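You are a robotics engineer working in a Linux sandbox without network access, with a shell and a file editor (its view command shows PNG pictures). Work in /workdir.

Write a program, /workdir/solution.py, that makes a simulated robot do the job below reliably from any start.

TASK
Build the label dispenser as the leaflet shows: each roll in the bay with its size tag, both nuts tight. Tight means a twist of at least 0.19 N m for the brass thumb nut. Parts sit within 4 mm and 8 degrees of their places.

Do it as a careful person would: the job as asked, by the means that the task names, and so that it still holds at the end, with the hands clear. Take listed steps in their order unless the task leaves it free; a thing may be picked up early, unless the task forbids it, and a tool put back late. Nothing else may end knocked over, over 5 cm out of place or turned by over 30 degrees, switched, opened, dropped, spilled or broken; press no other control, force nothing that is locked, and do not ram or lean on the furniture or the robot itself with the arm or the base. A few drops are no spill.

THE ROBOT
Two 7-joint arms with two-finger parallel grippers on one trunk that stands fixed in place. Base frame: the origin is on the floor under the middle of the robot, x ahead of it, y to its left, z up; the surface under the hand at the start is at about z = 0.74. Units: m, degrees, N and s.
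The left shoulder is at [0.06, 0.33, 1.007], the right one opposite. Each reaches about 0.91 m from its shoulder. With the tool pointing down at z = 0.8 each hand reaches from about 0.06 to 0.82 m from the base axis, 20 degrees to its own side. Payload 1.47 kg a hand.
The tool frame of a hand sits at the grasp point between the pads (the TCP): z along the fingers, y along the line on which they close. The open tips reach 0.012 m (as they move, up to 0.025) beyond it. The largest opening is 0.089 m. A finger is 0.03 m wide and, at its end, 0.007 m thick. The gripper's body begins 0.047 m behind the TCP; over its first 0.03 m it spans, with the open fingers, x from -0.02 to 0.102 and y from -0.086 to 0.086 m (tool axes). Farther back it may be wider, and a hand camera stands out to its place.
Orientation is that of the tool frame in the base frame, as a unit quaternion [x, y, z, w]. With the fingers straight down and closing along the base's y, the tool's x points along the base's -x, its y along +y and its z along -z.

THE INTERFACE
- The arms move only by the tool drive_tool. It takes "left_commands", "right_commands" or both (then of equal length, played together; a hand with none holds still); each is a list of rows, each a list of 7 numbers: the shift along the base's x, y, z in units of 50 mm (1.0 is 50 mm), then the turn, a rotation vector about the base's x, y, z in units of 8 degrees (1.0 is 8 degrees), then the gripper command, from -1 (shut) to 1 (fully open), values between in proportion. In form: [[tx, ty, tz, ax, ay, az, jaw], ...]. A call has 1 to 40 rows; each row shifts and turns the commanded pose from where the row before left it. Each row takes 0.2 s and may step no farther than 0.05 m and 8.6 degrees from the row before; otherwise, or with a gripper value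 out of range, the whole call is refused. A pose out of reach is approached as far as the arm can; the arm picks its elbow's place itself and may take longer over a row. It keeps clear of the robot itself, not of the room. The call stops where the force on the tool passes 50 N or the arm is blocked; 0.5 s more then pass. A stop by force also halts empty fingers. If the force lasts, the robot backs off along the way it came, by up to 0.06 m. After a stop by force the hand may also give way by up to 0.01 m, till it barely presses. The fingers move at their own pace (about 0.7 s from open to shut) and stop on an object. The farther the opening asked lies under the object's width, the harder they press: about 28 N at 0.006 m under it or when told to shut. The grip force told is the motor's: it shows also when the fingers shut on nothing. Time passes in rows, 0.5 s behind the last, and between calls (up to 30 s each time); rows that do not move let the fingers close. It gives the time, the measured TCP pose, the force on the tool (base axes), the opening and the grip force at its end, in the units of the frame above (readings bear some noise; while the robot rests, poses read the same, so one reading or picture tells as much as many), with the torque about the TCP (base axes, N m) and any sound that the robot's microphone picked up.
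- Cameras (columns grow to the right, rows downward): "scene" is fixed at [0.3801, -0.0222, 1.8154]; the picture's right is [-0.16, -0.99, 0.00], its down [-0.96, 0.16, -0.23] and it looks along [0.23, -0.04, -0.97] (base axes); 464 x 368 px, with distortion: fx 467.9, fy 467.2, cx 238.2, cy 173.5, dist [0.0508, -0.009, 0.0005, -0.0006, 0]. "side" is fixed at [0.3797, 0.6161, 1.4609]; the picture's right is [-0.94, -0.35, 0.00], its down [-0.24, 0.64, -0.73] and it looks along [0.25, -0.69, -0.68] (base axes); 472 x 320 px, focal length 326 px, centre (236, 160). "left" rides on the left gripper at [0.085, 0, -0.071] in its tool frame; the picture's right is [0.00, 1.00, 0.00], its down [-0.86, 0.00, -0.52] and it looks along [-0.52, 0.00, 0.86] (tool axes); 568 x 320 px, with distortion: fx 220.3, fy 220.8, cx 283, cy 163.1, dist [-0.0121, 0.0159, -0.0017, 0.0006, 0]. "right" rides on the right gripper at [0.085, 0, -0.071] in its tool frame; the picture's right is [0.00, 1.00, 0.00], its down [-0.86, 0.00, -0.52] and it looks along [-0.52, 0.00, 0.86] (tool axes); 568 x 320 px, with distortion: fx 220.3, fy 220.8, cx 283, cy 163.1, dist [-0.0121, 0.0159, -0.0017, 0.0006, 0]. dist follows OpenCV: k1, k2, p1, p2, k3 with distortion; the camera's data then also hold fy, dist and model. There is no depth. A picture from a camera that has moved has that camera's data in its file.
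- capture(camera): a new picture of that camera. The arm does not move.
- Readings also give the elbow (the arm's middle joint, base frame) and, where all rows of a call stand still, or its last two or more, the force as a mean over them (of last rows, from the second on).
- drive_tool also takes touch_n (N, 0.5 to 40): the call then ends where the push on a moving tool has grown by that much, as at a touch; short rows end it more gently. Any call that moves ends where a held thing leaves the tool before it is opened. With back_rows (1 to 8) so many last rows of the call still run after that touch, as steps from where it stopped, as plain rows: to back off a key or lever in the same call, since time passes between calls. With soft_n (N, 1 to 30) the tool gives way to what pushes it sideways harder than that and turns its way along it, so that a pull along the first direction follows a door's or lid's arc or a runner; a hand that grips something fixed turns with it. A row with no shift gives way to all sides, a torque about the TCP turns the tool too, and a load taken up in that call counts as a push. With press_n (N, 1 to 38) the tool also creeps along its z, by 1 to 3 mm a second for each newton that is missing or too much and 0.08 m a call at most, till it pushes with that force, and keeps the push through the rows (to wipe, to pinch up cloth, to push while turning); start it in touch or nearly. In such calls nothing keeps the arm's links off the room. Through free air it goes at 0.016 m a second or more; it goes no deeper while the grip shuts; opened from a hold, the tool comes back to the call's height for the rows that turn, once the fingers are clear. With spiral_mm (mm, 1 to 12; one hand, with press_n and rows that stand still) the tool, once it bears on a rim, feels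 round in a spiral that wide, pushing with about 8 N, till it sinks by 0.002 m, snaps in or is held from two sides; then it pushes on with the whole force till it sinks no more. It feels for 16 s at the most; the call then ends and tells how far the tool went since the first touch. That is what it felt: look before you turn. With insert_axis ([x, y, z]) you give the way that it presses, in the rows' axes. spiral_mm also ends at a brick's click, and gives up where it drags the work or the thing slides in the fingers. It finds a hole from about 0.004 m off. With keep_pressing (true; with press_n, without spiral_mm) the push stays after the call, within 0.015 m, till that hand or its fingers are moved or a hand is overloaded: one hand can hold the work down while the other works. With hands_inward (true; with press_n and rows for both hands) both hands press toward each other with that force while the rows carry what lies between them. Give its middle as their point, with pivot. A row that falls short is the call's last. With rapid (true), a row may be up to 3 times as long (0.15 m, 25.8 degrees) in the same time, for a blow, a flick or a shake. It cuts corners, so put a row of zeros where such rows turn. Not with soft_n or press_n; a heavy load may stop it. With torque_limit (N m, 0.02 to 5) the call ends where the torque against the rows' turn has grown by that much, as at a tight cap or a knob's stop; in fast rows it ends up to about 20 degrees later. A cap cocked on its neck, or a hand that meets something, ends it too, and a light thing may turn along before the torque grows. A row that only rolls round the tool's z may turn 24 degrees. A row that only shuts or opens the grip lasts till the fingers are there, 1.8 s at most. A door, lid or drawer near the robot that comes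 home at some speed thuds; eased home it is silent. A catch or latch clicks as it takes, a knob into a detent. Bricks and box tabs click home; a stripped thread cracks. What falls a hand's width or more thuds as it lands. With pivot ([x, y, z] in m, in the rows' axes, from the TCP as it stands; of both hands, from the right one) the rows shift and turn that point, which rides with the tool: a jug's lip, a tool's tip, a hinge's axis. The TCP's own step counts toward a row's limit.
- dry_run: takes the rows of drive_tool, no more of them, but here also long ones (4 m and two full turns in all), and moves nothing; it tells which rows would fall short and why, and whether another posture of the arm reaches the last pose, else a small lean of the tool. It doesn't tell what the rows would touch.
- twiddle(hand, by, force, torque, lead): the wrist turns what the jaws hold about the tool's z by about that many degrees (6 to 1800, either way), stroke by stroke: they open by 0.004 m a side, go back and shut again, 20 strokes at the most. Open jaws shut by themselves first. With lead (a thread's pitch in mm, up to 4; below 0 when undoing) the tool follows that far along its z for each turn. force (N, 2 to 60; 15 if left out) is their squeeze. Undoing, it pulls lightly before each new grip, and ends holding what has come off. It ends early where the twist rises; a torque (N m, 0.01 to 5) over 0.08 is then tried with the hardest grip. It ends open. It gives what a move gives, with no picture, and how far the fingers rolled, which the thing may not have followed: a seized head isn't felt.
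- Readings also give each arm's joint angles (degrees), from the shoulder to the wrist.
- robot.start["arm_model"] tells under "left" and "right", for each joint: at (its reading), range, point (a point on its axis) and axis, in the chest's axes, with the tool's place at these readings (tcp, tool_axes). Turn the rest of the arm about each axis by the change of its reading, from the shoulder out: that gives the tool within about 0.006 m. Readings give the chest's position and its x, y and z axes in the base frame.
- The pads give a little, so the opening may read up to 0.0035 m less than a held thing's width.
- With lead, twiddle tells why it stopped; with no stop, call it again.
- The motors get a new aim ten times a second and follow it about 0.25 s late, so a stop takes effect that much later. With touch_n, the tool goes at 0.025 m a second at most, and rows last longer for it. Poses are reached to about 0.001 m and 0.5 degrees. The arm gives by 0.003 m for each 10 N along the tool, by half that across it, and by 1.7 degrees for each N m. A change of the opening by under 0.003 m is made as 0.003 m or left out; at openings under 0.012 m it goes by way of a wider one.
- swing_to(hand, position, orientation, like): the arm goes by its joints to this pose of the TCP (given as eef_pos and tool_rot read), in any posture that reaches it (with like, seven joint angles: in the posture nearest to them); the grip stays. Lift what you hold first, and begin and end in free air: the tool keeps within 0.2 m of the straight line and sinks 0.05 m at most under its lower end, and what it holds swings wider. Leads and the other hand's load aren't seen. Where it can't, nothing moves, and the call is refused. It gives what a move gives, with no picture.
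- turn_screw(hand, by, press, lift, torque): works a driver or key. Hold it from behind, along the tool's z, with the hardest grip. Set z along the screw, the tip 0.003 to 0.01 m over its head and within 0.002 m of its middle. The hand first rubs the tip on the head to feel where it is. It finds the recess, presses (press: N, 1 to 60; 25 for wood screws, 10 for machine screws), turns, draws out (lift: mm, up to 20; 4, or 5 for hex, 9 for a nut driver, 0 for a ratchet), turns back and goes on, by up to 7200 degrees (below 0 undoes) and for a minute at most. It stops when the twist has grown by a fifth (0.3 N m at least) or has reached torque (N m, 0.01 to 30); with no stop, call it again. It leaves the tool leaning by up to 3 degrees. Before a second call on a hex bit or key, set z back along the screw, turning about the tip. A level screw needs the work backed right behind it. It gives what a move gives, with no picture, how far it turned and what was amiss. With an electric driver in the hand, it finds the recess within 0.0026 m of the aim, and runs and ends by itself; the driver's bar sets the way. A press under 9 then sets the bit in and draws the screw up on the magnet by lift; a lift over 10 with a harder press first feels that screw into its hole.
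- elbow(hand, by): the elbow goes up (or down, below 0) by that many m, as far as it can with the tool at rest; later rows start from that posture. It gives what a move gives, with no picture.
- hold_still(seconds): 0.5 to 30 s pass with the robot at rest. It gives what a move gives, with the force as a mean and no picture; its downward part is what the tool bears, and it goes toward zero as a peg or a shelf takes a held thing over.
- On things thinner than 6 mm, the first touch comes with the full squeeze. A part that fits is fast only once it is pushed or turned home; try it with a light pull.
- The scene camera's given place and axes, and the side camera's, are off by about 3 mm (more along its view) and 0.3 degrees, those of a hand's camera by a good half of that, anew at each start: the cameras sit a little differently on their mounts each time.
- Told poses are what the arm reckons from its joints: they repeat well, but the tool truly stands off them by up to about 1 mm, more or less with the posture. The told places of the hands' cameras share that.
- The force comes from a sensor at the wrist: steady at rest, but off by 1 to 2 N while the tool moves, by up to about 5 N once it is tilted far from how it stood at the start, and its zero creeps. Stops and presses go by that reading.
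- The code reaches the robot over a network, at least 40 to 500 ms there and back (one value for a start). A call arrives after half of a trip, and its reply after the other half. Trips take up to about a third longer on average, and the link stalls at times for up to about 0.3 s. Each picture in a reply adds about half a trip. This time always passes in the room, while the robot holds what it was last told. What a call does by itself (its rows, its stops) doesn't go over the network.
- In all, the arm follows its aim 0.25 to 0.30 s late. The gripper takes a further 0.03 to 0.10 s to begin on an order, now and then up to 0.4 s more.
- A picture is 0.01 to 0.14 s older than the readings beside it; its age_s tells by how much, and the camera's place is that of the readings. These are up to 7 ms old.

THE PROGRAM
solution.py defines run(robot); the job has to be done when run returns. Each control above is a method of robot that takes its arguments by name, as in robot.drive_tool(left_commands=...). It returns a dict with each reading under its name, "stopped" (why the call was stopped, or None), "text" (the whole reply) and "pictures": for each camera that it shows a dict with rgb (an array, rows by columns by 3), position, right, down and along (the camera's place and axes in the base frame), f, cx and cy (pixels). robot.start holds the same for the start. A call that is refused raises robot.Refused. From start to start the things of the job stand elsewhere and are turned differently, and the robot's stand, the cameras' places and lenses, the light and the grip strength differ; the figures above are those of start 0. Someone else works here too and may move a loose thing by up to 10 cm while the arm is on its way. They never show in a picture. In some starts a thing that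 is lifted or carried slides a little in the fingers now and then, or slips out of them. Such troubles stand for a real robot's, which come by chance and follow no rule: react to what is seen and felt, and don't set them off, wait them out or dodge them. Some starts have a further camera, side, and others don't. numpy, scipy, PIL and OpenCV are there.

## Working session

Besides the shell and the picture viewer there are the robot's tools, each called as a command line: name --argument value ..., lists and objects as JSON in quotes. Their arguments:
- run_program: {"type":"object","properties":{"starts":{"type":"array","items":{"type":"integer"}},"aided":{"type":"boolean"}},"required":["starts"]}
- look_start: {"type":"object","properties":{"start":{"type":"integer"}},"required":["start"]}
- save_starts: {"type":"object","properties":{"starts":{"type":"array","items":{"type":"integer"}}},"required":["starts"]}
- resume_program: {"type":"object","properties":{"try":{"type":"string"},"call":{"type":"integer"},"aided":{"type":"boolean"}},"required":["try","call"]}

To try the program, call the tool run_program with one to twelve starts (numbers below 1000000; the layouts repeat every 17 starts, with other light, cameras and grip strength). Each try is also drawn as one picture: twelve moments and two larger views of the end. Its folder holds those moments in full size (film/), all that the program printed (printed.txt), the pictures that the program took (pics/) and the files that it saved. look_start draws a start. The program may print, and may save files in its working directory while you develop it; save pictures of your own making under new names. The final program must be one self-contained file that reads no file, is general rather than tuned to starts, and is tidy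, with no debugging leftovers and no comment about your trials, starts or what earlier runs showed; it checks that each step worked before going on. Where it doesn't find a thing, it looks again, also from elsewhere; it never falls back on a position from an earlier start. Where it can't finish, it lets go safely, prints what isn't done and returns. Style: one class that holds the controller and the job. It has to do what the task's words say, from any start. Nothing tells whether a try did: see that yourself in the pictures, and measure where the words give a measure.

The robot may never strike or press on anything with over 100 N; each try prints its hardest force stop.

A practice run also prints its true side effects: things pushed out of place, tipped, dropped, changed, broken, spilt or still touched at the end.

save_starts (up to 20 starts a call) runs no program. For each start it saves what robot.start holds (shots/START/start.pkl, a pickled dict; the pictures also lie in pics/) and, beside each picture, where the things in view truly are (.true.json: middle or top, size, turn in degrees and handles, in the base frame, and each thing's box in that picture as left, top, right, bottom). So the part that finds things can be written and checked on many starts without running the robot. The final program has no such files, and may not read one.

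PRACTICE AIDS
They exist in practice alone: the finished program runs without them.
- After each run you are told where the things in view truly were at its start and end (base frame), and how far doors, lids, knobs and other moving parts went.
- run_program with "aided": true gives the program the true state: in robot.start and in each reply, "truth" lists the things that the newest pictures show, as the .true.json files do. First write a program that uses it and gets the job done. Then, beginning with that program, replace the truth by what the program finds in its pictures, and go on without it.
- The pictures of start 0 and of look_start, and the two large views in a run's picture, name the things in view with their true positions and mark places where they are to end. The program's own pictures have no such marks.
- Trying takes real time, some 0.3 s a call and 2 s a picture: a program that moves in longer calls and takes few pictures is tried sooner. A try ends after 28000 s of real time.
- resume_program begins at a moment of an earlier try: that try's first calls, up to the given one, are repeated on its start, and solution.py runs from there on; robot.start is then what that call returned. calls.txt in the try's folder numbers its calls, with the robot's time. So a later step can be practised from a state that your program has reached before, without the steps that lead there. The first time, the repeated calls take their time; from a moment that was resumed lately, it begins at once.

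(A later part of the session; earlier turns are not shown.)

View /workdir/v/a.png

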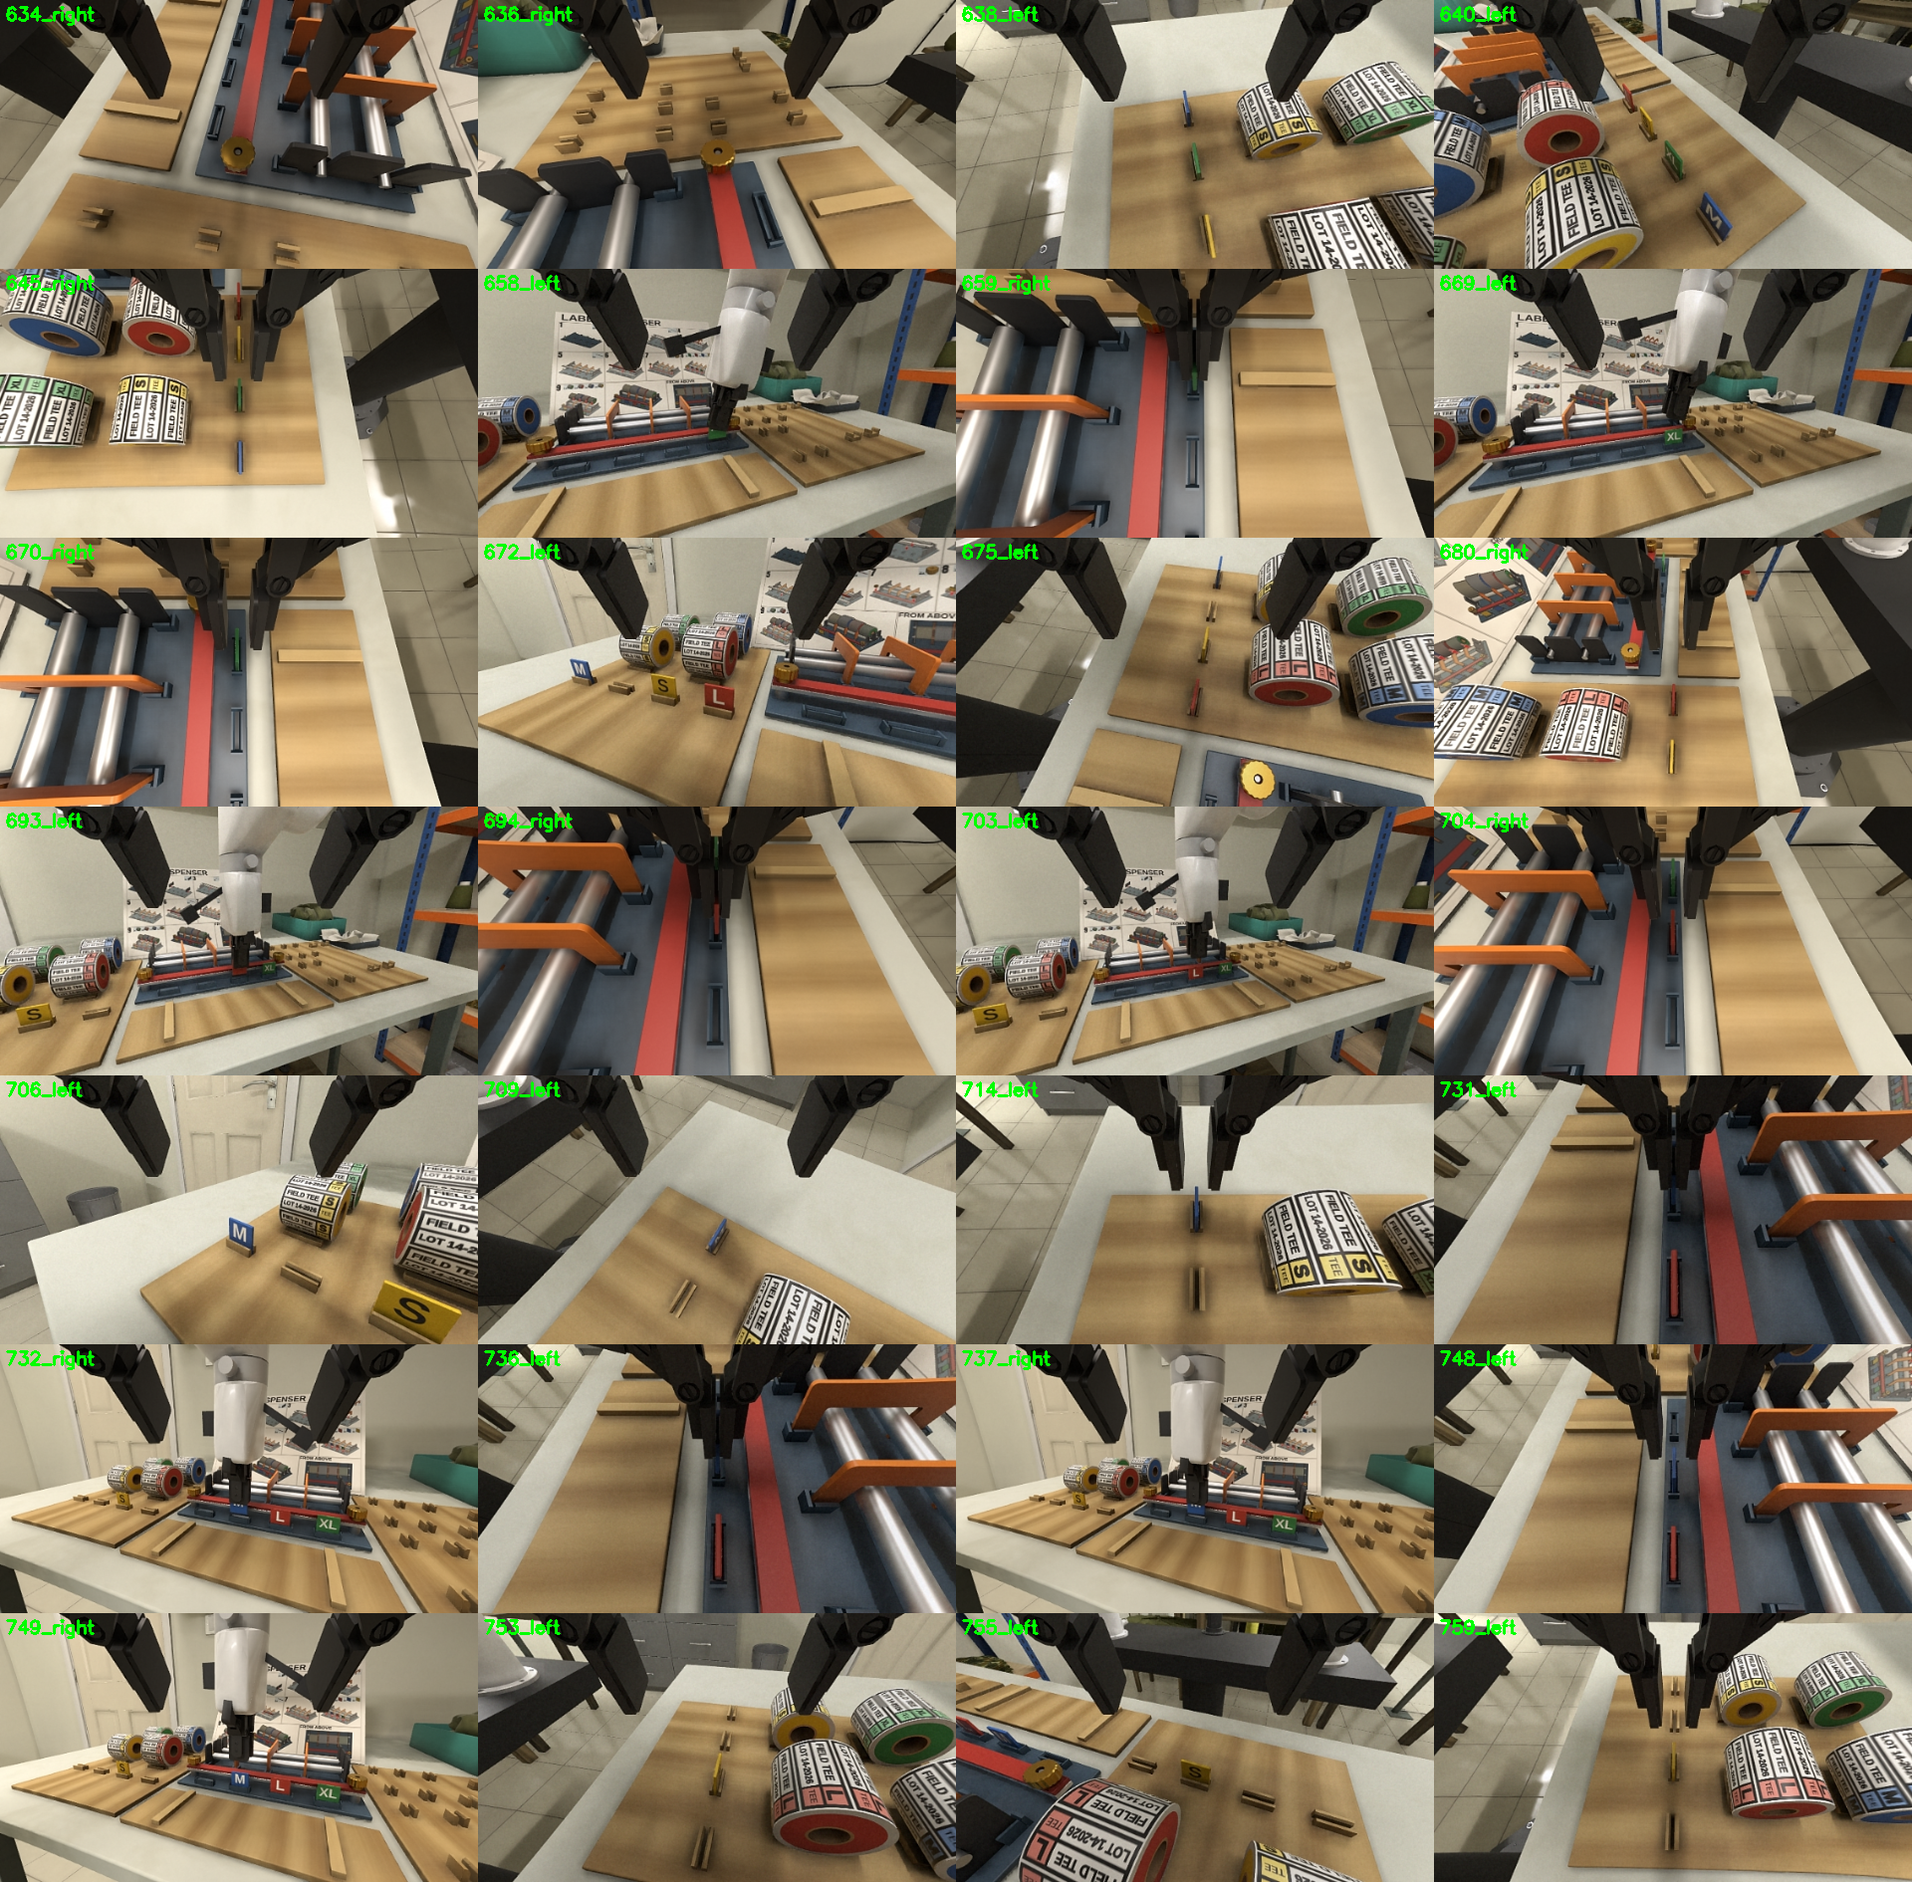

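```bash
cd /workdir && cat src/e_search.py; cat src/h_look.py
```

```text
# ---------------------------------------------------------------- finding parts

def open_pixels(view, known):
    """A map, at a third of the picture's size, of where no known thing covers the view."""
    grid = np.stack(np.meshgrid(*(np.arange(1, n + 2, 3) for n in view.size)), -1)
    eye = view.pose[:3, 3]
    far = eye + 2 * sight_lines(view, grid)
    free = np.ones(len(far), bool)
    for model, T, grow in list(known) + view.blockers:
        back = inverse(T)
        free &= ~blocked(model, apply(back, eye), apply(back, far), grow)
    return free.reshape(grid.shape[:2])


def colours_at(view, free, points, colours):
    """How well points (camera frame) match colours, and whether nothing known hides them."""
    pixels = project(view, points)
    u, v = np.moveaxis(np.clip(pixels + .5, 0, view.size - 1).astype(np.int32), -1, 0)
    return view.colours[colours, v, u] / np.float32(255), free[v // 3, u // 3] & in_picture(view, pixels, 0)


def colour_score(kind, views, masks, poses, count=96):
    """For many poses at once, how far the pictures have the part's colours within its outline and not round it."""
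    aspects, (score, agreed, asked) = kind.aspects, np.zeros((3, len(poses)))
    gain, toll = np.resize(np.float32([1.5, 1.5, -3.6]), count), np.resize(np.float32([.22, .22, 0]), count)
    for view, free in zip(views, masks):
        C = (inverse(view.pose) @ poses).astype(np.float32)
        reach = kind.model.radius * view.focal[0] / np.maximum(C[:, 2, 3], .05)
        near = in_picture(view, project(view, C[:, :3, 3]), -reach[:, None])
        R, centres = C[near, :3, :3], C[near, None, :3, 3]
        side = (-(centres @ R)[:, 0] @ DIRECTIONS.T).argmax(1)
        colours = aspects.colours[side, :count]
        match, shown = colours_at(view, free, aspects.points[side, :count] @ np.swapaxes(R, 1, 2) + centres, colours)
        if kind.glossy:
            shown &= (gain < 0) | ((aspects.points[side, :count] * poses[near, None, 2, :3]).sum(2) > 3 * MM)
        size = np.minimum(aspects.areas[side] * view.focal[0] ** 2 / (centres[:, 0] ** 2).sum(1) / 300, 1)
        score[near] += size * ((match * gain - toll) * shown).mean(1)
        own = shown & (colours == kind.colour) & (gain > 0)
        agreed[near] += size * (match * own).mean(1)
        asked[near] += size * own.mean(1)
    return np.minimum(score, score * agreed / (asked + .1))


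def scattered(poses, spread, count, rng, frame=np.eye(3)):
    """Random poses round each of the given ones; spread is in m and rad along the frame's axes."""
    noise = (rng.normal(size=(len(poses), count, 6)) * spread).reshape(-1, 2, 3) @ frame.T
    noise[::count] = 0
    result = np.repeat(poses, count, 0)
    result[:, :3, 3] += noise[:, 0]
    result[:, :3, :3] = Rotation.from_rotvec(noise[:, 1]).as_matrix() @ result[:, :3, :3]
    return result


def resting_poses(kind, views, masks, levels, area, rng, tilt=0., count=60000):
    """Random ways for a part to lie on given levels in an area (middle, half sizes), where the pictures have its colour.

    Most of them lean, by about tilt."""
    eyes, rays = np.zeros((2, 0, 3))
    for view, free in zip(views, masks):
        v, u = np.nonzero(view.colours[kind.colour] > 150)
        pixels = rng.permutation(np.c_[u, v][free[v // 3, u // 3]])[:6000]
        if len(pixels):
            rays = np.vstack([rays, sight_lines(view, pixels)])
            eyes = np.vstack([eyes, np.tile(view.pose[:3, 3], (len(pixels), 1))])

    def reaching(heights):
        return eyes + rays * ((heights - eyes[:, 2]) / np.minimum(rays[:, 2], -1e-3))[:, None]

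    inside = np.flatnonzero((np.abs(reaching(max(levels))[:, :2] - area[0][:2]) < np.add(area[1], .03)).all(1))
    if not len(inside):
        return np.zeros((0, 4, 4))
    pick = rng.choice(inside, count)
    eyes, rays = eyes[pick], rays[pick]
    rests = np.array(kind.rests + kind.rests[:1])
    which = rng.integers(len(rests), size=count)
    poses = np.tile(np.eye(4), (count, 1, 1))
    yaws = rng.uniform(0, 4, (count, 1))
    yaws[::3] = np.round(yaws[::3])  # things on trays tend to lie square
    leans = rng.normal(size=(count, 3)) * [tilt, tilt, 0] * rng.choice([0, .5, 1.2], (count, 1))
    poses[:, :3, :3] = (Rotation.from_rotvec(leans) * Rotation.from_rotvec(yaws * np.pi / 2 * Z)).as_matrix() @ rests[which]
    poses[:, 2, 3] = rng.choice(levels, count) - (np.float32(poses[:, 2, :3]) @ np.float32(kind.model.corners.T)).min(1)
    own = kind.probes.points[kind.probes.colours == kind.colour]
    offsets = (poses[:, :3, :3] @ rng.choice(own, count)[..., None])[..., 0]
    spots = reaching(poses[:, 2, 3] + offsets[:, 2])
    poses[:, :2, 3] = (spots - offsets)[:, :2]
    agreed, asked = np.zeros((2, count))
    for view, free in zip(views, masks):
        match, shown = colours_at(view, free, apply(inverse(view.pose), spots), kind.colour)
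        agreed, asked = agreed + match * shown, asked + shown
    _, cell, crowd = np.unique(np.round(spots[:, :2] / .025) @ [1, 1000], return_inverse=True, return_counts=True)
    chance = (agreed / (asked + 1)) ** 2 / (crowd[cell] + 30) * (np.abs(poses[:, :2, 3] - area[0][:2]) < area[1]).all(1)
    best = np.argsort(-chance / rng.random(count))[:count // 6]
    return poses[best[chance[best] > 0]]


def outline_gap(kind, A, B):
    """How far (m) the part's ends are apart in two poses, its symmetries aside."""
    error = gap(A, nearest_twin(kind, B, A))
    return np.linalg.norm(error[:3]) + np.linalg.norm(error[3:]) * kind.model.radius


def nearest_twin(kind, T, other):
    """Of the poses that look the same as T, the one that is turned most like the other."""
    twins = T @ kind.symmetries
    twin = twins[np.einsum('nij,ij->n', twins[:, :3, :3], other[:3, :3]).argmax()]
    if kind.round:
        R = twin[:3, :3].T @ other[:3, :3]
        twin = twin @ pose(rotation=turn(Z, np.arctan2(R[1, 0] - R[0, 1], R[0, 0] + R[1, 1]) / DEG))
    return twin


def settled(kind, T):
    """T with a round part's y axis level, and without a tilt that is too small to be real."""
    if kind.round:
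        axis = T[:3, 2]
        y = unit(np.cross(Z if abs(axis[2]) < .95 else X, axis))
        T = pose(T[:3, 3], np.c_[np.cross(y, axis), y, axis])
    up = T[:3, :3] @ (np.eye(3)[np.abs(T[2, :3]).argmax()] * np.sign(T[2, :3]))
    tilt = np.cross(up, Z)
    return nudged(T, np.r_[0, 0, 0, tilt]) if np.linalg.norm(tilt) * kind.model.radius < 2.5 * MM else T


def best_poses(kind, views, masks, poses, spread, rng, count, frame=np.eye(3)):
    """Distinct poses among the given ones that fit the colours best, each improved by random steps."""
    def distinct(poses, scores, count, apart):
        kept = []
        ends = np.abs(poses[:, :3, :3]) @ kind.model.corners.max(0)
        marks = np.c_[poses[:, :3, 3], ends, poses[:, :3, 2] * kind.model.radius * (len(kind.symmetries) == 24)]
        while len(kept) < count and len(scores) and scores.max() > -np.inf:
            kept.append(scores.argmax())
            scores[np.linalg.norm(marks - marks[kept[-1]], axis=1) < apart] = -np.inf
        return poses[kept]

    size = kind.model.radius
    poses = distinct(poses, colour_score(kind, views, masks, poses, 36), 4 * count, .25 * min(size, .06))
    if not len(poses):
        return poses
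    for scale, probes in ((1.5, 48), (1, 48), (.7, 48), (.5, 96), (.35, 96), (.25, 96), (.15, 96)):
        trials = scattered(poses, np.multiply(spread, scale), 40, rng, frame)
        scores = colour_score(kind, views, masks, trials, probes).reshape(len(poses), -1)
        poses = trials.reshape(len(poses), -1, 4, 4)[np.arange(len(poses)), scores.argmax(1)]
        if scale < .6:
            poses = distinct(poses, scores.max(1), count, .15 * min(size, .04))
    return poses


def judge(kind, views, T, known):
    """How well a pose agrees with the pictures: shares of edges and of colours found, and points in view.

    Pictures from near count for more."""
    sums, count, probes = np.zeros((3, 2)), 0, kind.probes
    for view in views:
        C = inverse(view.pose) @ T
        points, tangents = visible_edges(view, kind.model, T, known)
        if len(points) > 8:
            offset, weight = match_edges(view, *edge_lines(view, C, points, tangents), 1.)
            edges = np.minimum(weight / .3, 1) * np.exp(-.5 * (offset / .9) ** 2)
            seen = (unit(inverse(C)[:3, 3] - probes.points) * probes.normals).sum(1) > .2
            if kind.glossy:  # its sides mirror what it lies on
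                seen &= probes.normals @ T[2, :3] > .55
            seen[seen] = in_sight(view, apply(T, probes.points[seen]), known)
            u, v = (project(view, apply(C, probes.points[seen])) + .5).astype(int).T
            colours = view.colours[probes.colours[seen], v, u] / 255
            nearness = min((view.focal[0] / max(C[2, 3], .1) / 1000) ** 2, 2)
            sums += nearness * np.array([(a.sum(), len(a))
                                         for a in (edges, colours, colours[probes.colours[seen] == kind.colour])])
            count += len(points)
    edges, *colours = (sums[:, 0] + [0, 2, 2]) / (sums[:, 1] + [1, 4, 4])
    return Record(pose=T, edges=edges, colour=min(colours), pattern=colours[0], seen=count / len(kind.model.points),
                  quality=edges * min(colours))


def loose_spread(kind):
    """How well the pose of a part that has been found is known."""
    swing = min(7 * DEG, 2.5 * MM / kind.model.radius)
    return np.array([2 * MM, 2 * MM, 1.5 * MM, swing / 3, swing / 3, swing])


def convincing(fit):
    return fit.edges > .5 and fit.colour > (.3 if fit.edges > .62 else .4) and fit.seen > .4


def beyond_doubt(fit):
    return convincing(fit) and fit.edges > .62


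def shows_face(view, T, known):
    return abs(unit(view.pose[:3, 3] - T[:3, 3]) @ T[:3, 1]) > .6 and in_sight(view, T[None, :3, 3], known)[0]


def letter_up(views, T, known):
    """A tag's pose, turned in its plane so that the edge which its letter is nearest to is the top."""
    band = np.array(list(product(np.linspace(-7, 7, 12), (0,), np.linspace(7.5, 12, 5)))) * MM
    turns, ink = [T @ pose(rotation=turn(Y, a)) for a in range(0, 360, 90)], np.zeros((4, 2))
    for view, (k, turned) in product(views, enumerate(turns)):
        line = view.pose[:3, 3] - T[:3, 3]
        facing = unit(line) @ T[:3, 1]
        points = apply(turned, band + 1.5 * MM * np.sign(facing) * Y)
        points = points[in_sight(view, points, known) & ((points[:, 2] > view.table + 18 * MM) | (abs(T[2, 1]) > .5))]
        if abs(facing) > .3 and len(points):
            pixels = project(view, apply(inverse(view.pose), points))
            slope = np.hypot(*(sample(image, pixels)[:, 0] for image in view.slope))
            ink[k] += facing ** 2 / (line @ line) * np.array([slope.sum(), len(slope)])
    ink = ink[:, 0] / (ink[:, 1] + .1 * ink[:, 1].max() + 1e-9)
    return turns[(ink - np.roll(ink, 2) + .005 * np.array([turned[2, 2] for turned in turns])).argmax()]


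def edge_terms(kind, views, T, known, count=10000):
    """For each view that shows the part, up to so many of its visible edge points and their tangents."""
    terms = [(view, *visible_edges(view, kind.model, T, known)) for view in views]
    return [(view, p[::len(p) // count + 1], t[::len(p) // count + 1]) for view, p, t in terms if len(p) > 8]


def edge_score(terms, poses):
    """For many poses at once, how much of the part's edges falls on edges in the pictures."""
    score = np.zeros(len(poses))
    for view, points, tangents in terms:
        if len(points):
            pixels, normals = edge_lines(view, inverse(view.pose) @ poses, points, tangents)
            strength = (contrast(view, pixels, normals) ** 2).sum(-1) * in_picture(view, pixels)
            score += (strength / (strength + .05 ** 2)).sum(1)
    return score


def shaken(kind, views, T, known, spread, rng, frame=np.eye(3)):
    """The pose near T with the best edge score."""
    terms = edge_terms(kind, views, T, known, 120)
    poses = T[None]
    for scale, count, keep in ((1, 400, 8), (.4, 40, 4), (.15, 40, 1)):
        poses = scattered(poses, np.multiply(spread, scale), count, rng, frame)
        poses = poses[np.argsort(-edge_score(terms, poses), kind='stable')[:keep]]
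    return poses[0]


def slid(kind, views, T, known, reach):
    """A long part slid along itself, by reach at most, to where its ends and holes show."""
    terms = []
    for view, points, tangents in edge_terms(kind, views, T, known):
        across = np.abs(tangents @ kind.length) < .6
        terms.append((view, points[across], tangents[across]))
    shifts = np.linspace(-reach, reach, 2 * int(reach / MM) + 1)
    poses = np.array([T @ pose(shift * kind.length) for shift in shifts])
    return poses[((edge_score(terms, poses) + 1) * (1 - .2 * np.abs(shifts) / reach)).argmax()]


def refine(kind, views, T, known, spread, frame=np.eye(3), reaches=((3, 2.5, 2, 1.5), (1.2, 1, .8, .7))):
    """Fits a pose to the pictures' edges and judges it."""
    for stage in reaches:
        terms = edge_terms(kind, views, T, known, 400)
        backs = [inverse(view.pose) for view, _, _ in terms]

        def moved(x, start=T):
            return nudged(start, np.r_[frame @ x[:3], frame @ x[3:]])

        T = moved(align(terms, lambda x: backs @ moved(x) if terms else [], spread, stage)[0])
    return judge(kind, views, T, known)


def anchor(view, base, known):
    """Takes the arm's small error of place out of a view, by where the base shows in it."""
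    points, tangents = visible_edges(view, base.kind.model, base.pose, known, 2)
    if len(points) > 60:
        x = align([(view, points, tangents)], lambda x: [inverse(nudged(view.pose, x)) @ base.pose],
                  [.6 * MM] * 3 + [.08 * DEG] * 3, (2, 1.5, 1.2, 1, .8))[0]
        view.pose = nudged(view.pose, x)

    # ------------------------------------------------------------ looking

    def true_pose(self, view):
        return shifted(view.told, self.drift[view.camera]) @ self.mount[view.camera]

    def look(self, camera):
        """A new picture, with the robot's own parts noted as things that hide others."""
        picture = self.robot.capture(camera=camera)['pictures'][camera]
        if camera not in self.cast:
            self.cast[camera] = colour_cast(picture)
        view = make_view(picture, self.cast[camera])
        view.camera, view.table = camera, self.table
        view.pose = self.true_pose(view)
        if camera in HANDS:
            self.misreadings[camera].append(view.told[:3, 3] - apply(self.reading(camera), LENS))
        view.blockers.append((STAND, np.eye(4), 0))
        for hand in HANDS:
            own = hand == camera
            view.blockers.append((self.hand(hand).seen if own else self.hand(hand).whole,
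                                  self.tool(hand), (1 if own else 2) * MM))
            points = forward(self.arms[hand], self.joints(hand)[None])[1][0]
            for a, b in () if own else ((0, 3), (3, 5)):
< truncated lines 291-298 >
... they were seen from; facing: a line to look along, if possible."""
        centre = points.mean(0)
        aim = self.lens[hand][:3, :3] @ unit(np.array([0, -.15, 1]))
        pitches, fars = ((-25, -5, 15, 35), (1, 1.3, 1.7)) if facing is None else ((15, 30, 45), (1, 1.25, 1.5, 1.8, 2.2))
        tools = np.array([pose(centre - R @ (self.lens[hand][:3, 3] + distance * far * aim), R) for far in fars
                          for R in (downward(yaw, pitch) for yaw in range(0, 360, 20) for pitch in pitches)])
        joints, good = postures(self.arms[hand], tools)
        good[good] = self.in_free_air(hand, tools[good])
        if self.held[OTHER[hand]]:
            good[good] = self.arm_gap(hand, joints[good]) > .04
        tools, joints = tools[good], joints[good]
        eyes = (tools @ self.lens[hand])[:, :3, 3]
        lines = unit(eyes - centre)
        cost = np.linalg.norm(eyes - centre, axis=1) / distance * .7 + np.abs(joints - self.joints(hand)).sum(1) / 900
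        for eye in earlier:
            cost += 6 * np.maximum(lines @ unit(eye - centre) - .6, 0)
        if facing is not None:
            cost += 2 * (1 - np.abs(lines @ facing))
        near = [(m, inverse(T), grow) for m, T, grow in hiding if np.linalg.norm(T[:3, 3] - centre) < m.radius + .25]
        order = cost.argsort()[:40]
        for k in order:
            hidden = np.zeros(len(points), bool)
            for model, back, grow in near + [(hand_model(WIDEST).seen, inverse(tools[k]), 2 * MM)]:
                hidden |= blocked(model, apply(back, eyes[k]), apply(back, points), grow)
            local = apply(inverse(tools[k] @ self.lens[hand]), points)
            hidden |= (np.abs(local[:, :2]) > local[:, 2:] * [1.2, .68]).any(1)
            cost[k] += 3 * hidden.mean()
        return tools[sorted(order, key=lambda k: cost[k])]

    def turn_to(self, hand, points, distance, **wishes):
        """Moves a hand to where its camera sees points."""
        for T in self.viewpoints(hand, points, distance, **wishes)[:6]:
            try:
                self.travel(hand, T)
            except Setback:
                continue
            if self.jaw[hand] < WIDEST:
                self.drive(hand, opening=WIDEST)
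            return
        raise Setback('the %s hand finds no place to look from' % hand)

    def look_at(self, hand, points, distance, **wishes):
        self.turn_to(hand, points, distance, **wishes)
        return self.look(hand)

    def nearer_hand(self, position):
        return min(HANDS, key=lambda hand: np.linalg.norm(position - self.arms[hand].points[0]))

    def rough_base(self, view):
        """The base's pose by one picture, if it shows there."""
        kind, masks = self.base.kind, [open_pixels(view, [])]
        spread = np.array([8 * MM, 8 * MM, 1e-6, 1e-6, 1e-6, 3 * DEG])
        guesses = resting_poses(kind, [view], masks, [self.table], ((.6, 0), (.3, .5)), self.rng)
        guesses = [T @ pose(rotation=turn(Z, a)) for T in best_poses(kind, [view], masks, guesses, spread, self.rng, 2)
                   for a in (0, 180)]
        fits = [refine(kind, [view], shaken(kind, [view], T, [], spread * .7, self.rng), [], spread) for T in guesses]
        fit = max(fits, key=lambda fit: fit.quality, default=None)
        if fit and fit.colour > .6 and fit.edges > .55:
            return fit.pose

    def find_base(self):
        """Finds the base, from the scene camera or else from a hand, and looks at it closely with both hands."""
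        for hand in HANDS:
            self.park(hand)
        self.base.pose = self.rough_base(self.look('scene'))
        for hand, y in product(HANDS, (0, .15, -.15)):
            if self.base.pose is None:
                self.base.pose = self.rough_base(self.look_at(hand, np.array([[.55, y, self.table]]), .3))
        if self.base.pose is None:
            raise Setback('the base is nowhere to be seen')
        corners = apply(self.base.pose, np.array(list(product((-.08, 0, .08), (-.14, 0, .14), (.01,)))))
        views = []
        for hand in HANDS[::-1]:
            for _ in range(3):
                views.append(self.look_at(hand, corners, .24, earlier=[v.pose[:3, 3] for v in views if v.camera == hand]))
        self.calibrate(views)
        return views

    def seat_camera(self, hand, views):
        """Fits a hand camera's seat to the fingers in three of its pictures. Gives the edges that it has used."""
        fingers, eye = fingertip_model(self.opening(hand)), self.lens[hand][:3, 3]
        keep = fingers.points[:, 2] > fingers.corners[:, 2].max() - 27 * MM
        keep &= ~blocked(fingers, eye, 2 * fingers.points - eye, -.25 * MM)
        terms = [(view, fingers.points[keep][k::2], fingers.tangents[keep][k::2]) for k, view in zip((0, 1, 0), views)]

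        def fitted(start):
            x, support = align(terms, lambda x: [inverse(self.lens[hand] @ start @ twist(x))] * len(terms),
                               [2 * MM] * 3 + [.17 * DEG] * 3, (5, 4, 3, 2, 1.5, 1, .7))
            return np.mean(support), start @ twist(x)

        starts = np.array(list(product((-3, 0, 3), (-3, 0, 3), (-5, 0, 5)))) * MM
        support, self.mount[hand] = max((fitted(pose(start)) for start in starts), key=lambda fit: fit[0])
        if support < .6:
            raise Setback('the %s fingers do not show clearly' % hand)
        return terms

    def calibrate(self, views):
        """Fits the base's pose and the cameras' seats to the pictures of the base and of the fingers."""
        kind = self.base.kind
        own = [term for hand in HANDS for term in self.seat_camera(hand, [view for view in views if view.camera == hand])]
        for view in views:
            view.pose = self.true_pose(view)

        spread = np.array([4 * MM, 4 * MM, 2 * MM, 1e-6, 1e-6, .7 * DEG])
        guesses = [shaken(kind, views, self.base.pose, [], spread * k, self.rng) for k in (1, 1.5, 2, 2)]
        fit = max((refine(kind, views, T, [], spread) for T in guesses), key=lambda fit: fit.edges)
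        if fit.edges < .45:
            raise Setback('the base does not show clearly')

        terms = [(view, *visible_edges(view, kind.model, fit.pose, [], 2)) for view in views] + own

        def unpack(x):
            return (nudged(fit.pose, x[:6]), dict(zip(HANDS, x[6:12].reshape(2, 3))),
                    {hand: self.mount[hand] @ twist(d) for hand, d in zip(HANDS, x[12:24].reshape(2, 6))})

        def transforms(x):
            base, drift, mount = unpack(x)
            cameras = [nudged(shifted(v.told, drift[v.camera]) @ mount[v.camera], d)
                       for v, d in zip(views, x[24:].reshape(-1, 6))]
            return ([inverse(camera) @ base for camera in cameras] +
                    [inverse(self.lens[v.camera] @ mount[v.camera]) for v, _, _ in own])

        x = align(terms, transforms, np.r_[spread, [.5 * MM] * 6, ([1.5 * MM] * 3 + [.17 * DEG] * 3) * 2,
                                          ([.3 * MM] * 3 + [.035 * DEG] * 3) * len(views)])[0]
        self.base.pose, drift, mount = unpack(x)
        self.drift.update(drift)
        self.mount.update(mount)
        self.table = self.base.pose[2, 3]
        for view in views:
            view.pose = self.true_pose(view)

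    def scan(self, areas, distance, rounds=2, views=(), facing=None):
        """Pictures of areas (centre, half sizes) of the table, each from several sides."""
        new = []
        for centre, half in areas:
            points = centre + np.array(list(product((-1, 0, 1), (-1, 0, 1), (0,)))) * [*half, 0]
            hand = self.nearer_hand(centre)
            earlier = [v.pose[:3, 3] for v in views if angle(v.pose[:3, 2], centre - v.pose[:3, 3]) < 25]
            for _ in range(rounds):
                try:
                    new.append(self.look_at(hand, points, distance, earlier=earlier, facing=facing))
                    earlier.append(new[-1].pose[:3, 3])
                except Setback:
                    break
        return new

    def follow_base(self):
        """Looks whether the base has been pushed. If so, it and what is built into it are noted in their new place."""
        kind, old, known = self.base.kind, self.base.pose, self.shapes()
        views = self.scan([(apply(old, [0, y, .01]), (.09, .07)) for y in (-.08, .08)], .24)
        spread = np.array([3 * MM, 3 * MM, 1e-6, 1e-6, 1e-6, DEG])
        guesses = [old] + [shaken(kind, views, old, known, spread * k, self.rng) for k in (1, 2, 4)]
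        fit = max((refine(kind, views, T, known, spread) for T in guesses), key=lambda fit: fit.edges)
        if outline_gap(kind, fit.pose, old) > .6 * MM and fit.edges > judge(kind, views, old, known).edges + .03:
            self.base.pose = fit.pose
            for part in self.lying():
                if part.done or np.linalg.norm(gap(part.pose, old @ part.seat)[:3]) < .012:
                    part.pose = fit.pose @ inverse(old) @ part.pose

    def table_areas(self):
        """The table round the base, in pieces that fit into one picture."""
        spots = [(x, y) for y in (-.3, .31) for x in (-.15, .03)] + [(-.17, 0)]
        return [(apply(self.base.pose, [x, y, .02]), (.1, .13)) for x, y in spots]

    def map_table(self, views):
        """Notes where the trays are, where table and trays are bare, and the rough spots where holders may stand."""
        x, y = np.meshgrid(*(np.arange(2, n, 4) + corner for n, corner in zip(MAP_SIZE, MAP_CORNER)), indexing='ij')
        middle, half = self.work_area()
        inside = (np.abs(x * MM - middle[0]) < half[0]) & (np.abs(y * MM - middle[1]) < half[1])
        points = np.c_[x[inside] * MM, y[inside] * MM, np.full(inside.sum(), self.table + 7 * MM)]
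        known = [(model, T, 2 * MM) for model, T, _ in self.shapes() + self.fixed_shapes()]
        sums = np.zeros((3, len(points)))
        for view in views:
            rays = points - view.pose[:3, 3]
            weight = np.maximum(-unit(rays)[:, 2] - .3, 0) / (rays ** 2).sum(1) * in_sight(view, points, known)
            pixels = project(view, apply(inverse(view.pose), points))
            slope = np.sqrt(sum(sample(image, pixels) ** 2 for image in view.slope).sum(1))
            sums += weight * [np.ones(len(points)), sample(view.colours[COLOURS.index('wood')], pixels) / 255,
                              np.minimum(slope, .06)]
        seen = sums[0] > 1
        for grid, values in ((self.wood, sums[1] > .3 * sums[0]), (self.bare, sums[2] < .022 * sums[0])):
            grid[inside] = np.where(seen, values, grid[inside])
        tops = np.zeros(MAP_SIZE, np.float32)
        for part in self.lying():
            stamp(tops, part.kind.model, part.pose)
        self.wood[np.abs(tops[2::4, 2::4] - self.table) < 7 * MM] = 0  # what lies that low has no tray under it
        trays = cv2.morphologyEx(self.wood, cv2.MORPH_OPEN, np.ones((2, 2)))
        trays = cv2.morphologyEx(trays, cv2.MORPH_CLOSE, np.ones((5, 5)))
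        self.boards = np.kron(trays, np.full((4, 4), 8 * MM, np.float32))
        self.rough = np.kron(cv2.morphologyEx(trays & ~self.bare, cv2.MORPH_OPEN, np.ones((3, 3))), np.ones((4, 4), np.float32))

    # ------------------------------------------------------------ finding the parts

    def work_area(self):
        """Middle and half sizes of the table's part that the kit is spread over."""
        return apply(self.base.pose, -.02 * X), (.235, .59)

    def fixed_shapes(self):
        return [(self.base.kind.model, self.base.pose, .2 * MM), (LEAFLET, self.base.pose, 0)]

    def fit(self, part, views, T, spread, frame=np.eye(3), slide=.012):
        """Fits a part to the pictures, from a pose that is known within spread (along the frame's axes)."""
        kind, known = part.kind, self.shapes([part]) + self.fixed_shapes()
        views = [dulled(view) for view in views] if kind.glossy else views
        fits = []
        for start in (T, shaken(kind, views, T, known, spread, self.rng, frame)):
            if kind.model.radius > .1:
                start = slid(kind, views, refine(kind, views, start, known, spread, frame, ((2, 1.5, 1),)).pose, known, slide)
            fits.append(refine(kind, views, start, known, 2 * spread, frame))
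        return max(fits, key=lambda fit: fit.quality)

    def fit_loose(self, part, views, T, slide=.012):
        """Fits a part that lies about; a round one is also tried the other way round."""
        spread = loose_spread(part.kind)
        fit = self.fit(part, views, T, spread, slide=slide)
        if len(part.kind.symmetries) == 24:
            flipped = self.fit(part, views, fit.pose @ pose(rotation=turn(X, 180)), spread)
            return max(fit, flipped, key=lambda fit: fit.edges * fit.pattern)
        return fit

    def search(self, part, views, area=None):
        """The best fit for a part, leaving out what other parts account for; None if it doesn't show.

        Within a given area (middle, half sizes) it may have fallen: it can lean, and lie on the base."""
        fallen = area is not None
        kind = part.kind = fallen and part.kind.fallen or part.kind
        masks = [open_pixels(view, self.shapes([part]) + self.fixed_shapes()[fallen:]) for view in views]
        levels = self.table + np.array([0, 8, 8, 16] + [0, 8, 8, 21, 28, 38, 50, 62] * fallen) * MM
        tilt = fallen * min(35 * DEG, 25 * MM / kind.model.radius)
        guesses = resting_poses(kind, views, masks, levels, area or self.work_area(), self.rng, tilt)
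        swing = min(25 * DEG, 8 * MM / kind.model.radius)
        spread = np.array([6 * MM, 6 * MM, 2 * MM, swing / 3, swing / 3, swing]) * ([1, 1, 2, 3, 3, 1] if fallen else 1)
        guesses = list(best_poses(kind, views, masks, guesses, spread, self.rng, 5))
        if fallen:
            guesses += [T for T in (part.seen, self.seat(part))
                        if T is not None and (np.abs(T[:2, 3] - area[0][:2]) < area[1]).all()]
        best = None
        for T in guesses:
            fit = self.fit_loose(part, views, self.fit(part, views, T, spread / 2.5, slide=.045).pose if fallen else T, .045)
            if convincing(fit) and (not best or fit.quality > best.quality):
                best = fit
            if best and best.edges > .64 and best.colour > .6 and not fallen:
                break
        return best

    def survey(self):
        """Finds the base, the parts and the trays. What doesn't show is looked for again from other sides."""
        views = self.find_base()
        order = ('roll', 'red strip', 'divider', 'cheek', 'silver strip', 'roller', 'tag', 'nut')
        for rounds in (2, 1, 1):
            views += self.scan(self.table_areas(), .24, rounds, views)
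            for name, part in product(order, self.parts):
                fit = part.kind.name.endswith(name) and part.pose is None and self.search(part, views)
                if fit:
                    part.pose = part.seen = fit.pose
            if len(self.lying()) == len(self.parts):
                break
        self.map_table(views)
```

```bash
cd /workdir && cat x_drop.py | head -60; cat dropdata.py | head -40; ls dd | head -30; cat mkresume.py; grep -n "def depth" -A12 src/a_geom.py; cat build.sh
```

```text
class _GiveUp(Exception): pass
_t0=[0]; _cur=[None]
def _limit(s,*a,**k):
    if s.state['time_s']-_t0[0]>_CAP and _cur[0] is not None: raise _GiveUp()
_wrap('locate',None,_limit)
_P=.4; _CAP=700; _ONLY=None
def _dev(a):
    a.persist(a.survey,tries=3)
    for k,part in enumerate(a.parts):
        if part.done: continue
        todo=[_rng.random()<(_P*(.4 if k>14 else 1) if _ONLY is None else k in _ONLY)]
        def drop(p):
            r=todo[0] and p is part; todo[0]=todo[0] and not r; return r
        _DROP[0]=drop; _t0[0]=a.state['time_s']; _cur[0]=part; injected=todo[0]
        try:
            a.persist(a.place,part)
            part.pose[2,3]=a.seat(part)[2,3]+part.kind.drop*part.kind.threaded
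            if injected: LOG('RESULT ok',k,part.kind.name,'%.0f s'%(a.state['time_s']-_t0[0]))
        except (Setback,_GiveUp) as e:
            LOG('RESULT FAIL',k,part.kind.name,repr(e),injected); a.recover()
        except Exception:
            LOG('RESULT CRASH',k,part.kind.name,_tb.format_exc()); a.recover()
        part.done=True; _cur[0]=None
    for h in HANDS: a.persist(a.park,h,tries=2)
def _dev(a):
    a.persist(a.survey)
    key=tuple(np.round(a.base.pose[:2,3]/.05).astype(int))
    stage={(10,-1):0,(12,0):2,(11,0):4,(11,-2):0,(13,0):7,(10,-2):4}[key]
    for p in a.parts[:stage]: a.persist(a.place,p); p.done=True
    order=[0,1,4,5,6,11,12,13,14,9,10,15,18,2,7,3,8] if stage else [0,1,4,5,11,12,2,13,3,7,9,16,8,17]
    for k in order:
        p=a.parts[k]
        if p.done: continue
        try:
            v=a.close_views(p); fit=a.fit_closely(p,v)
            if not convincing(fit): continue
            p.pose=fit.pose; m=a.plan(p,p.pose,a.release_pose(p))
            if not m: continue
            a.pick(m,v); _DROP[0]=lambda p: True
            a.travel(m.hand,shifted(m.goal,.04*Z)@m.grip,down=False)
        except Setback:
            held=p.hold is not None
            _DROP[0]=lambda p: False; a.recover()
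            if not held: continue
            first=len(_shots)
            try:
                c=np.r_[p.pose[:2,3],a.table+.02]; v=a.close_views(p); p.pose=None
                a.scan([(c,(.16,.16))],.27,3,v)
            except Setback: pass
            LOG('CASE',k,first,len(_shots),c*1000); p.pose=None
cases122.pkl
cases123.pkl
cases125.pkl
cases127.pkl
cases131.pkl
cases134.pkl
h1.txt
h2.txt
"""usage: mkresume.py RUN (part index | pNN picture index) [extra dev file]; builds solution.py for resume_program"""
import sys,pickle,base64,zlib,glob,subprocess,re,numpy as np
run=glob.glob('runs/%s*'%sys.argv[1])[0]; w=sys.argv[2]
start=pickle.load(open(run+'/start.pkl','rb')); snaps=pickle.load(open(run+'/snaps.pkl','rb'))
for p in start['pictures'].values(): p['rgb']=None
if w[0]=='p':
    d=pickle.load(open(run+'/shots.pkl','rb'))[int(w[1:])]; snap=dict(snaps[-1],**d['snap']); snap['call']=d['snap']['call']
else:
    snap=[s for s in snaps if [x[2] for x in s['parts']].count(True)==int(w)][0]
refused=sum(1 for l in open(run+'/log.txt') if 'REFUSED' in l and int(l.split()[0][1:])<=snap['call'])
subprocess.run('./build.sh')
blob=base64.b64encode(zlib.compress(pickle.dumps((start,snap)))).decode()
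with open('solution.py','a') as f:
    f.write('\n_RESUME=%r\n'%blob)
    if len(sys.argv)>3: f.write(open(sys.argv[3]).read())
print(run,'call',snap['call']-refused)
131:def depth(model, points):
132-    """How far points lie outside a model; below zero inside. Never more than the true distance."""
133-    heights = points @ model.planes[:, :3].T - model.planes[:, 3]
134-    return np.maximum.reduceat(heights, model.first, 1).min(1)
135-
136-
137-def solid(pieces, holes=(), step=3.):
138-    """A union of convex pieces, with sample points on its edges and faces.
139-
140-    holes: (axis, centre, radius) of rims that show in pictures only."""
141-    step *= MM
142-    model = Record(planes=np.vstack([p.planes for p in pieces]), step=step,
143-                   first=np.cumsum([0] + [len(p.planes) for p in pieces[:-1]]),
#!/bin/bash
cd /workdir; if [ "$1" = final ]; then cat src/[a-y]_*.py > solution.py; else cat src/[a-z]_*.py > solution.py; fi; python -m py_compile solution.py && wc -l solution.py
```

```bash
cd /workdir && cat src/g_motion.py | sed -n 1,220p
```

```text
# ---------------------------------------------------------------- the controller and the job

HANDS = ('left', 'right')
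OTHER = dict(zip(HANDS, HANDS[::-1]))
WIDEST = 89  # mm between the open fingers
TWIST = .26  # N m on a tight nut
PITCH = 1.  # mm
HEAVY = 1.8  # N: more than any of the plates weighs
STANDOFF = .16  # from where a hand comes in to take a part over from the other
# Ways to fit the hand in, the best first: play of each finger, margin beside it and room under it (mm), then a toll.
FITS = ((6, 4, 1, 0), (3, 4, 1, .6), (6, 2, -1.2, 1.3), (3, 2, -1.2, 1.8), (2, 1, -1.2, 3))
LENS = np.array([85, 0, -70.7]) * MM  # a hand camera's place in its tool frame
LINK = solid([cylinder(2, 75, -40, 380)], step=100)
STAND = solid([box((-200, 165), (-465, 465), (650, 745)), box((-100, 50), (-80, 80), (0, 650))] +
              [cylinder(2, 68, 745, 1000, (60, y)) for y in (330, -330)], step=100)


def downward(yaw, pitch=0.):
    """Tool orientation: fingers down, camera towards the robot; then pitched away from the camera and yawed."""
    return turn(Z, yaw) @ turn(Y, -pitch) @ np.diag([-1., 1, -1])


class Setback(Exception):
    """A step did not go as planned; it can be tried again."""


class Assembler:
    """Drives the robot, keeps track of where the parts are and builds the dispenser."""

    def __init__(self, robot):
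        self.robot = robot
        self.state = dict(robot.start)
        self.rng = np.random.default_rng(0)
        chest = pose(self.state['chest position'], Rotation.from_matrix(np.array(self.state['chest axes']).T).as_matrix())
        self.arms = {hand: make_arm(self.state['arm_model'][hand], chest) for hand in HANDS}
        self.jaw = {hand: WIDEST for hand in HANDS}
        self.held = dict.fromkeys(HANDS)
        self.cast = {}
        self.mount = {camera: np.eye(4) for camera in (*HANDS, 'scene')}
        self.drift = {camera: np.zeros(3) for camera in self.mount}
        self.misreadings, self.lens = {}, {}
        for hand in HANDS:
            camera = camera_pose(self.state['pictures'][hand])
            self.lens[hand] = pose(LENS, self.reading(hand)[:3, :3].T @ camera[:3, :3])
            self.misreadings[hand] = [camera[:3, 3] - apply(self.reading(hand), LENS)]
        self.table = .74
        self.parked = {hand: arm_balls(arm, postures(arm, self.parking(hand))[0])[0] for hand, arm in self.arms.items()}
        self.base = Record(kind=make_base(), pose=None)
        self.parts = make_kit()
        for part in self.parts:
            part.pose, part.seen, part.hold, part.width, part.done = None, None, None, 0, False
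        self.boards, self.rough = np.zeros((2, *MAP_SIZE), np.float32)
        self.wood, self.bare = np.ones(MAP_SIZE // 4, np.uint8), np.zeros(MAP_SIZE // 4, np.uint8)
        self.maps, self.failed = {}, []

    # ------------------------------------------------------------ readings

    def note(self, reply):
        self.state.update(reply)
        for hand, part in self.held.items():
            if part:
                part.pose = self.tool(hand) @ part.hold
        return reply

    def reading(self, hand):
        return pose(self.state[hand + '_eef_pos'], Rotation.from_quat(self.state[hand + '_tool_rot']).as_matrix())

    def tool(self, hand):
        """A tool's pose: its reading, corrected by what the pictures have shown."""
        return shifted(self.reading(hand), np.median(self.misreadings[hand][-15:], 0) + self.drift[hand])

    def joints(self, hand):
        return np.array(self.state[hand + '_joint angles'])

    def opening(self, hand):
        return min(self.state[hand + '_opening'] / MM, WIDEST)

    def hand(self, hand):
        return hand_model(int(round(self.opening(hand))))

    # ------------------------------------------------------------ what stands in the way

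    def lying(self, but=()):
        """The parts that are known to be on the table or in the dispenser."""
        return [p for p in self.parts if p.pose is not None and p.hold is None and not any(p is q for q in but)]

    def shapes(self, but=()):
        return [(p.kind.model, p.pose, .5 * MM) for p in self.lying(but)]

    def ground(self, margin, but=(), wary=False):
        """Height map, grown by a margin (mm).

        A wary one also allows for holders, for things beside the kit and for loose parts that get moved."""
        parts = self.lying(but) + [self.base] * (self.base.pose is not None)
        key = (wary, b''.join(p.pose.tobytes() for p in parts), self.boards.sum())
        if key not in self.maps:
            ground = self.boards + np.float32(self.table)
            if wary:
                ground[:] = self.table + .11
                if parts:
                    i, j = cells(np.vstack([apply(p.pose, p.kind.model.corners) for p in parts]))
                    ground[:i.max() + 30, max(j.min() - 70, 0):j.max() + 70] = self.table + .025
                for part in (p for p in self.lying(but) if not p.done):
                    corners = apply(part.pose, part.kind.model.corners)
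                    i, j = cells(corners)
                    window = ground[max(i.min() - 85, 0):i.max() + 85, max(j.min() - 85, 0):j.max() + 85]
                    window[:] = np.maximum(window, min(corners[:, 2].max(), self.table + .09))
            for part in parts:
                stamp(ground, part.kind.model, part.pose)
            if self.base.pose is not None:
                stamp(ground, LEAFLET, self.base.pose)
            self.maps = dict(list(self.maps.items())[-2:])
            self.maps[key] = {0: ground}
        levels = self.maps[key]
        if margin not in levels:
            levels[margin] = widened(levels[0], margin)
        return levels[margin]

    def load(self, hand, step):
        """Points (tool frame) on what a hand holds."""
        part = self.held[hand]
        if not part:
            return np.zeros((0, 3))
        points = apply(part.hold, np.vstack([part.kind.model.points, part.kind.model.skin]))
        return points[np.unique(np.round(points / step), axis=0, return_index=True)[1]]

    def in_free_air(self, hand, tools, spare=0.):
        """Which tool poses keep the hand, as it is or opened, and its load well above everything."""
        models = [self.hand(hand)] + [hand_model(WIDEST)] * (not self.held[hand])
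        points = np.vstack([m.fingers[::4] for m in models] + [models[-1].body, self.load(hand, 12 * MM)])
        return headroom(self.ground(16, wary=True), tools, points) > 12 * MM + spare

    def arm_gap(self, hand, joints):
        """For rows of joint angles, how far the arm is from the other one."""
        other = OTHER[hand]
        balls = arm_balls(self.arms[other], self.joints(other)[None], self.load(other, .03))[0]
        if self.held[other]:  # it is about to go down
            balls = np.vstack([balls, balls - [0, 0, self.held[other].kind.entry + .015, 0]])
        return ball_gap(arm_balls(self.arms[hand], joints, self.load(hand, .03)), balls)

    # ------------------------------------------------------------ moving

    def drive(self, hand, target=None, opening=None, step=.03, wait=1, **guard):
        """A straight move and a change of the opening (mm). Tells why it stopped early, if it did."""
        if opening is not None:
            self.jaw[hand] = opening
        jaw = float(np.clip(2 * self.jaw[hand] / WIDEST - 1, -1, 1))
        rows = [[0.] * 6 + [jaw]] * wait
        if target is not None:
            error = gap(self.tool(hand), target)
            count = int(np.clip(max(np.linalg.norm(error[:3]) / step, np.linalg.norm(error[3:]) / (6 * DEG)) + 1, 1, 40 - wait))
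            rows = [[*map(float, error / count / np.repeat([.05, 8 * DEG], 3)), jaw]] * count + rows
        return self.note(self.robot.drive_tool(**{hand + '_commands': rows}, **guard))['stopped']

    def glide(self, hand, target, exact=False, **how):
        """A straight move through free air."""
        for _ in range(3):
            stopped = self.drive(hand, target, **how)
            if stopped:
                raise Setback(stopped)
            if np.linalg.norm(gap(self.tool(hand), target)[:3]) < (.45 * MM if exact else 3 * MM):
                return
        if np.linalg.norm(gap(self.tool(hand), target)[:3]) > 3 * MM:
            raise Setback('the arm falls short')

    def unwind(self, hand, position):
        """Shifts a hand a little way, while its wrist turns back from the end of its range."""
        joints = self.joints(hand)
        axis = forward(self.arms[hand], joints[None])[2][0, 6]
        back = turn(axis, np.clip(joints[6], -120, 120) - joints[6])
        self.glide(hand, pose(position, back @ self.tool(hand)[:3, :3]), step=.002)

    def free_path(self, hand, start, end, spare):
        """The joint angles along a swing; None if it leaves the free air."""
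        path = np.linspace(start, end, int(np.abs(end - start).max() / 2.5) + 2)
        return path if self.in_free_air(hand, forward(self.arms[hand], path)[0], spare).all() else None

    def swing(self, hand, target, joints):
        """A move by the joints, in legs short enough to stay on the path that is checked. False if it can't be made."""
        start = self.joints(hand)
        if self.free_path(hand, start, joints, -.008) is None:
            return False
        legs = int(np.abs(joints - start)[:6].max() / 60) + 1
        path = np.linspace(start, joints, legs + 1)[1:]
        target = shifted(target, (self.reading(hand) - self.tool(hand))[:3, 3])
        for T, like in zip([*forward(self.arms[hand], path)[0][:-1], target], path):
            try:
                reply = self.robot.swing_to(hand=hand, position=T[:3, 3].tolist(), like=like.tolist(),
                                            orientation=Rotation.from_matrix(T[:3, :3]).as_quat().tolist())
            except self.robot.Refused:
                return False
            if self.note(reply)['stopped']:
                raise Setback(reply['stopped'])
        return True

    def route(self, hand, target, spare):
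        """The shortest way to a pose of the form: straight up, a swing with height to spare, straight down."""
        arm, lifts = self.arms[hand], np.array([0, .025, .05, .08, .12, .16, .2, .25])
        ends = []
        for T, now in ((self.tool(hand), self.joints(hand)), (target, None)):
            poses = np.array([shifted(T, lift * Z) for lift in lifts])
            joints, reached = postures(arm, poses, now)
            ends.append(Record(poses=poses, joints=joints, good=reached))
        up, down = ends
        up.joints[0], up.good[0] = self.joints(hand), True
        for end in ends:
            end.good = end.good & self.in_free_air(hand, end.poses, spare)
        pairs = product(np.flatnonzero(up.good), np.flatnonzero(down.good))
        for i, j in sorted(pairs, key=lambda pair: sum(pair) + np.count_nonzero(pair)):
            path = self.free_path(hand, up.joints[i], down.joints[j], spare)
            if path is not None:
                room = self.arm_gap(hand, np.vstack([up.joints[:i + 1], path, down.joints[:j + 1]]))
                return Record(up=up.poses[i] if i else None, over=down.poses[j], joints=down.joints[j], down=j > 0,
                              crowded=room.min() < min(.02, room[0] - .005))

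    def travel(self, hand, target, down=True, yielding=False):
        """Takes a hand to a pose, or without down to the free air above it; higher ways are tried after a refusal.
```

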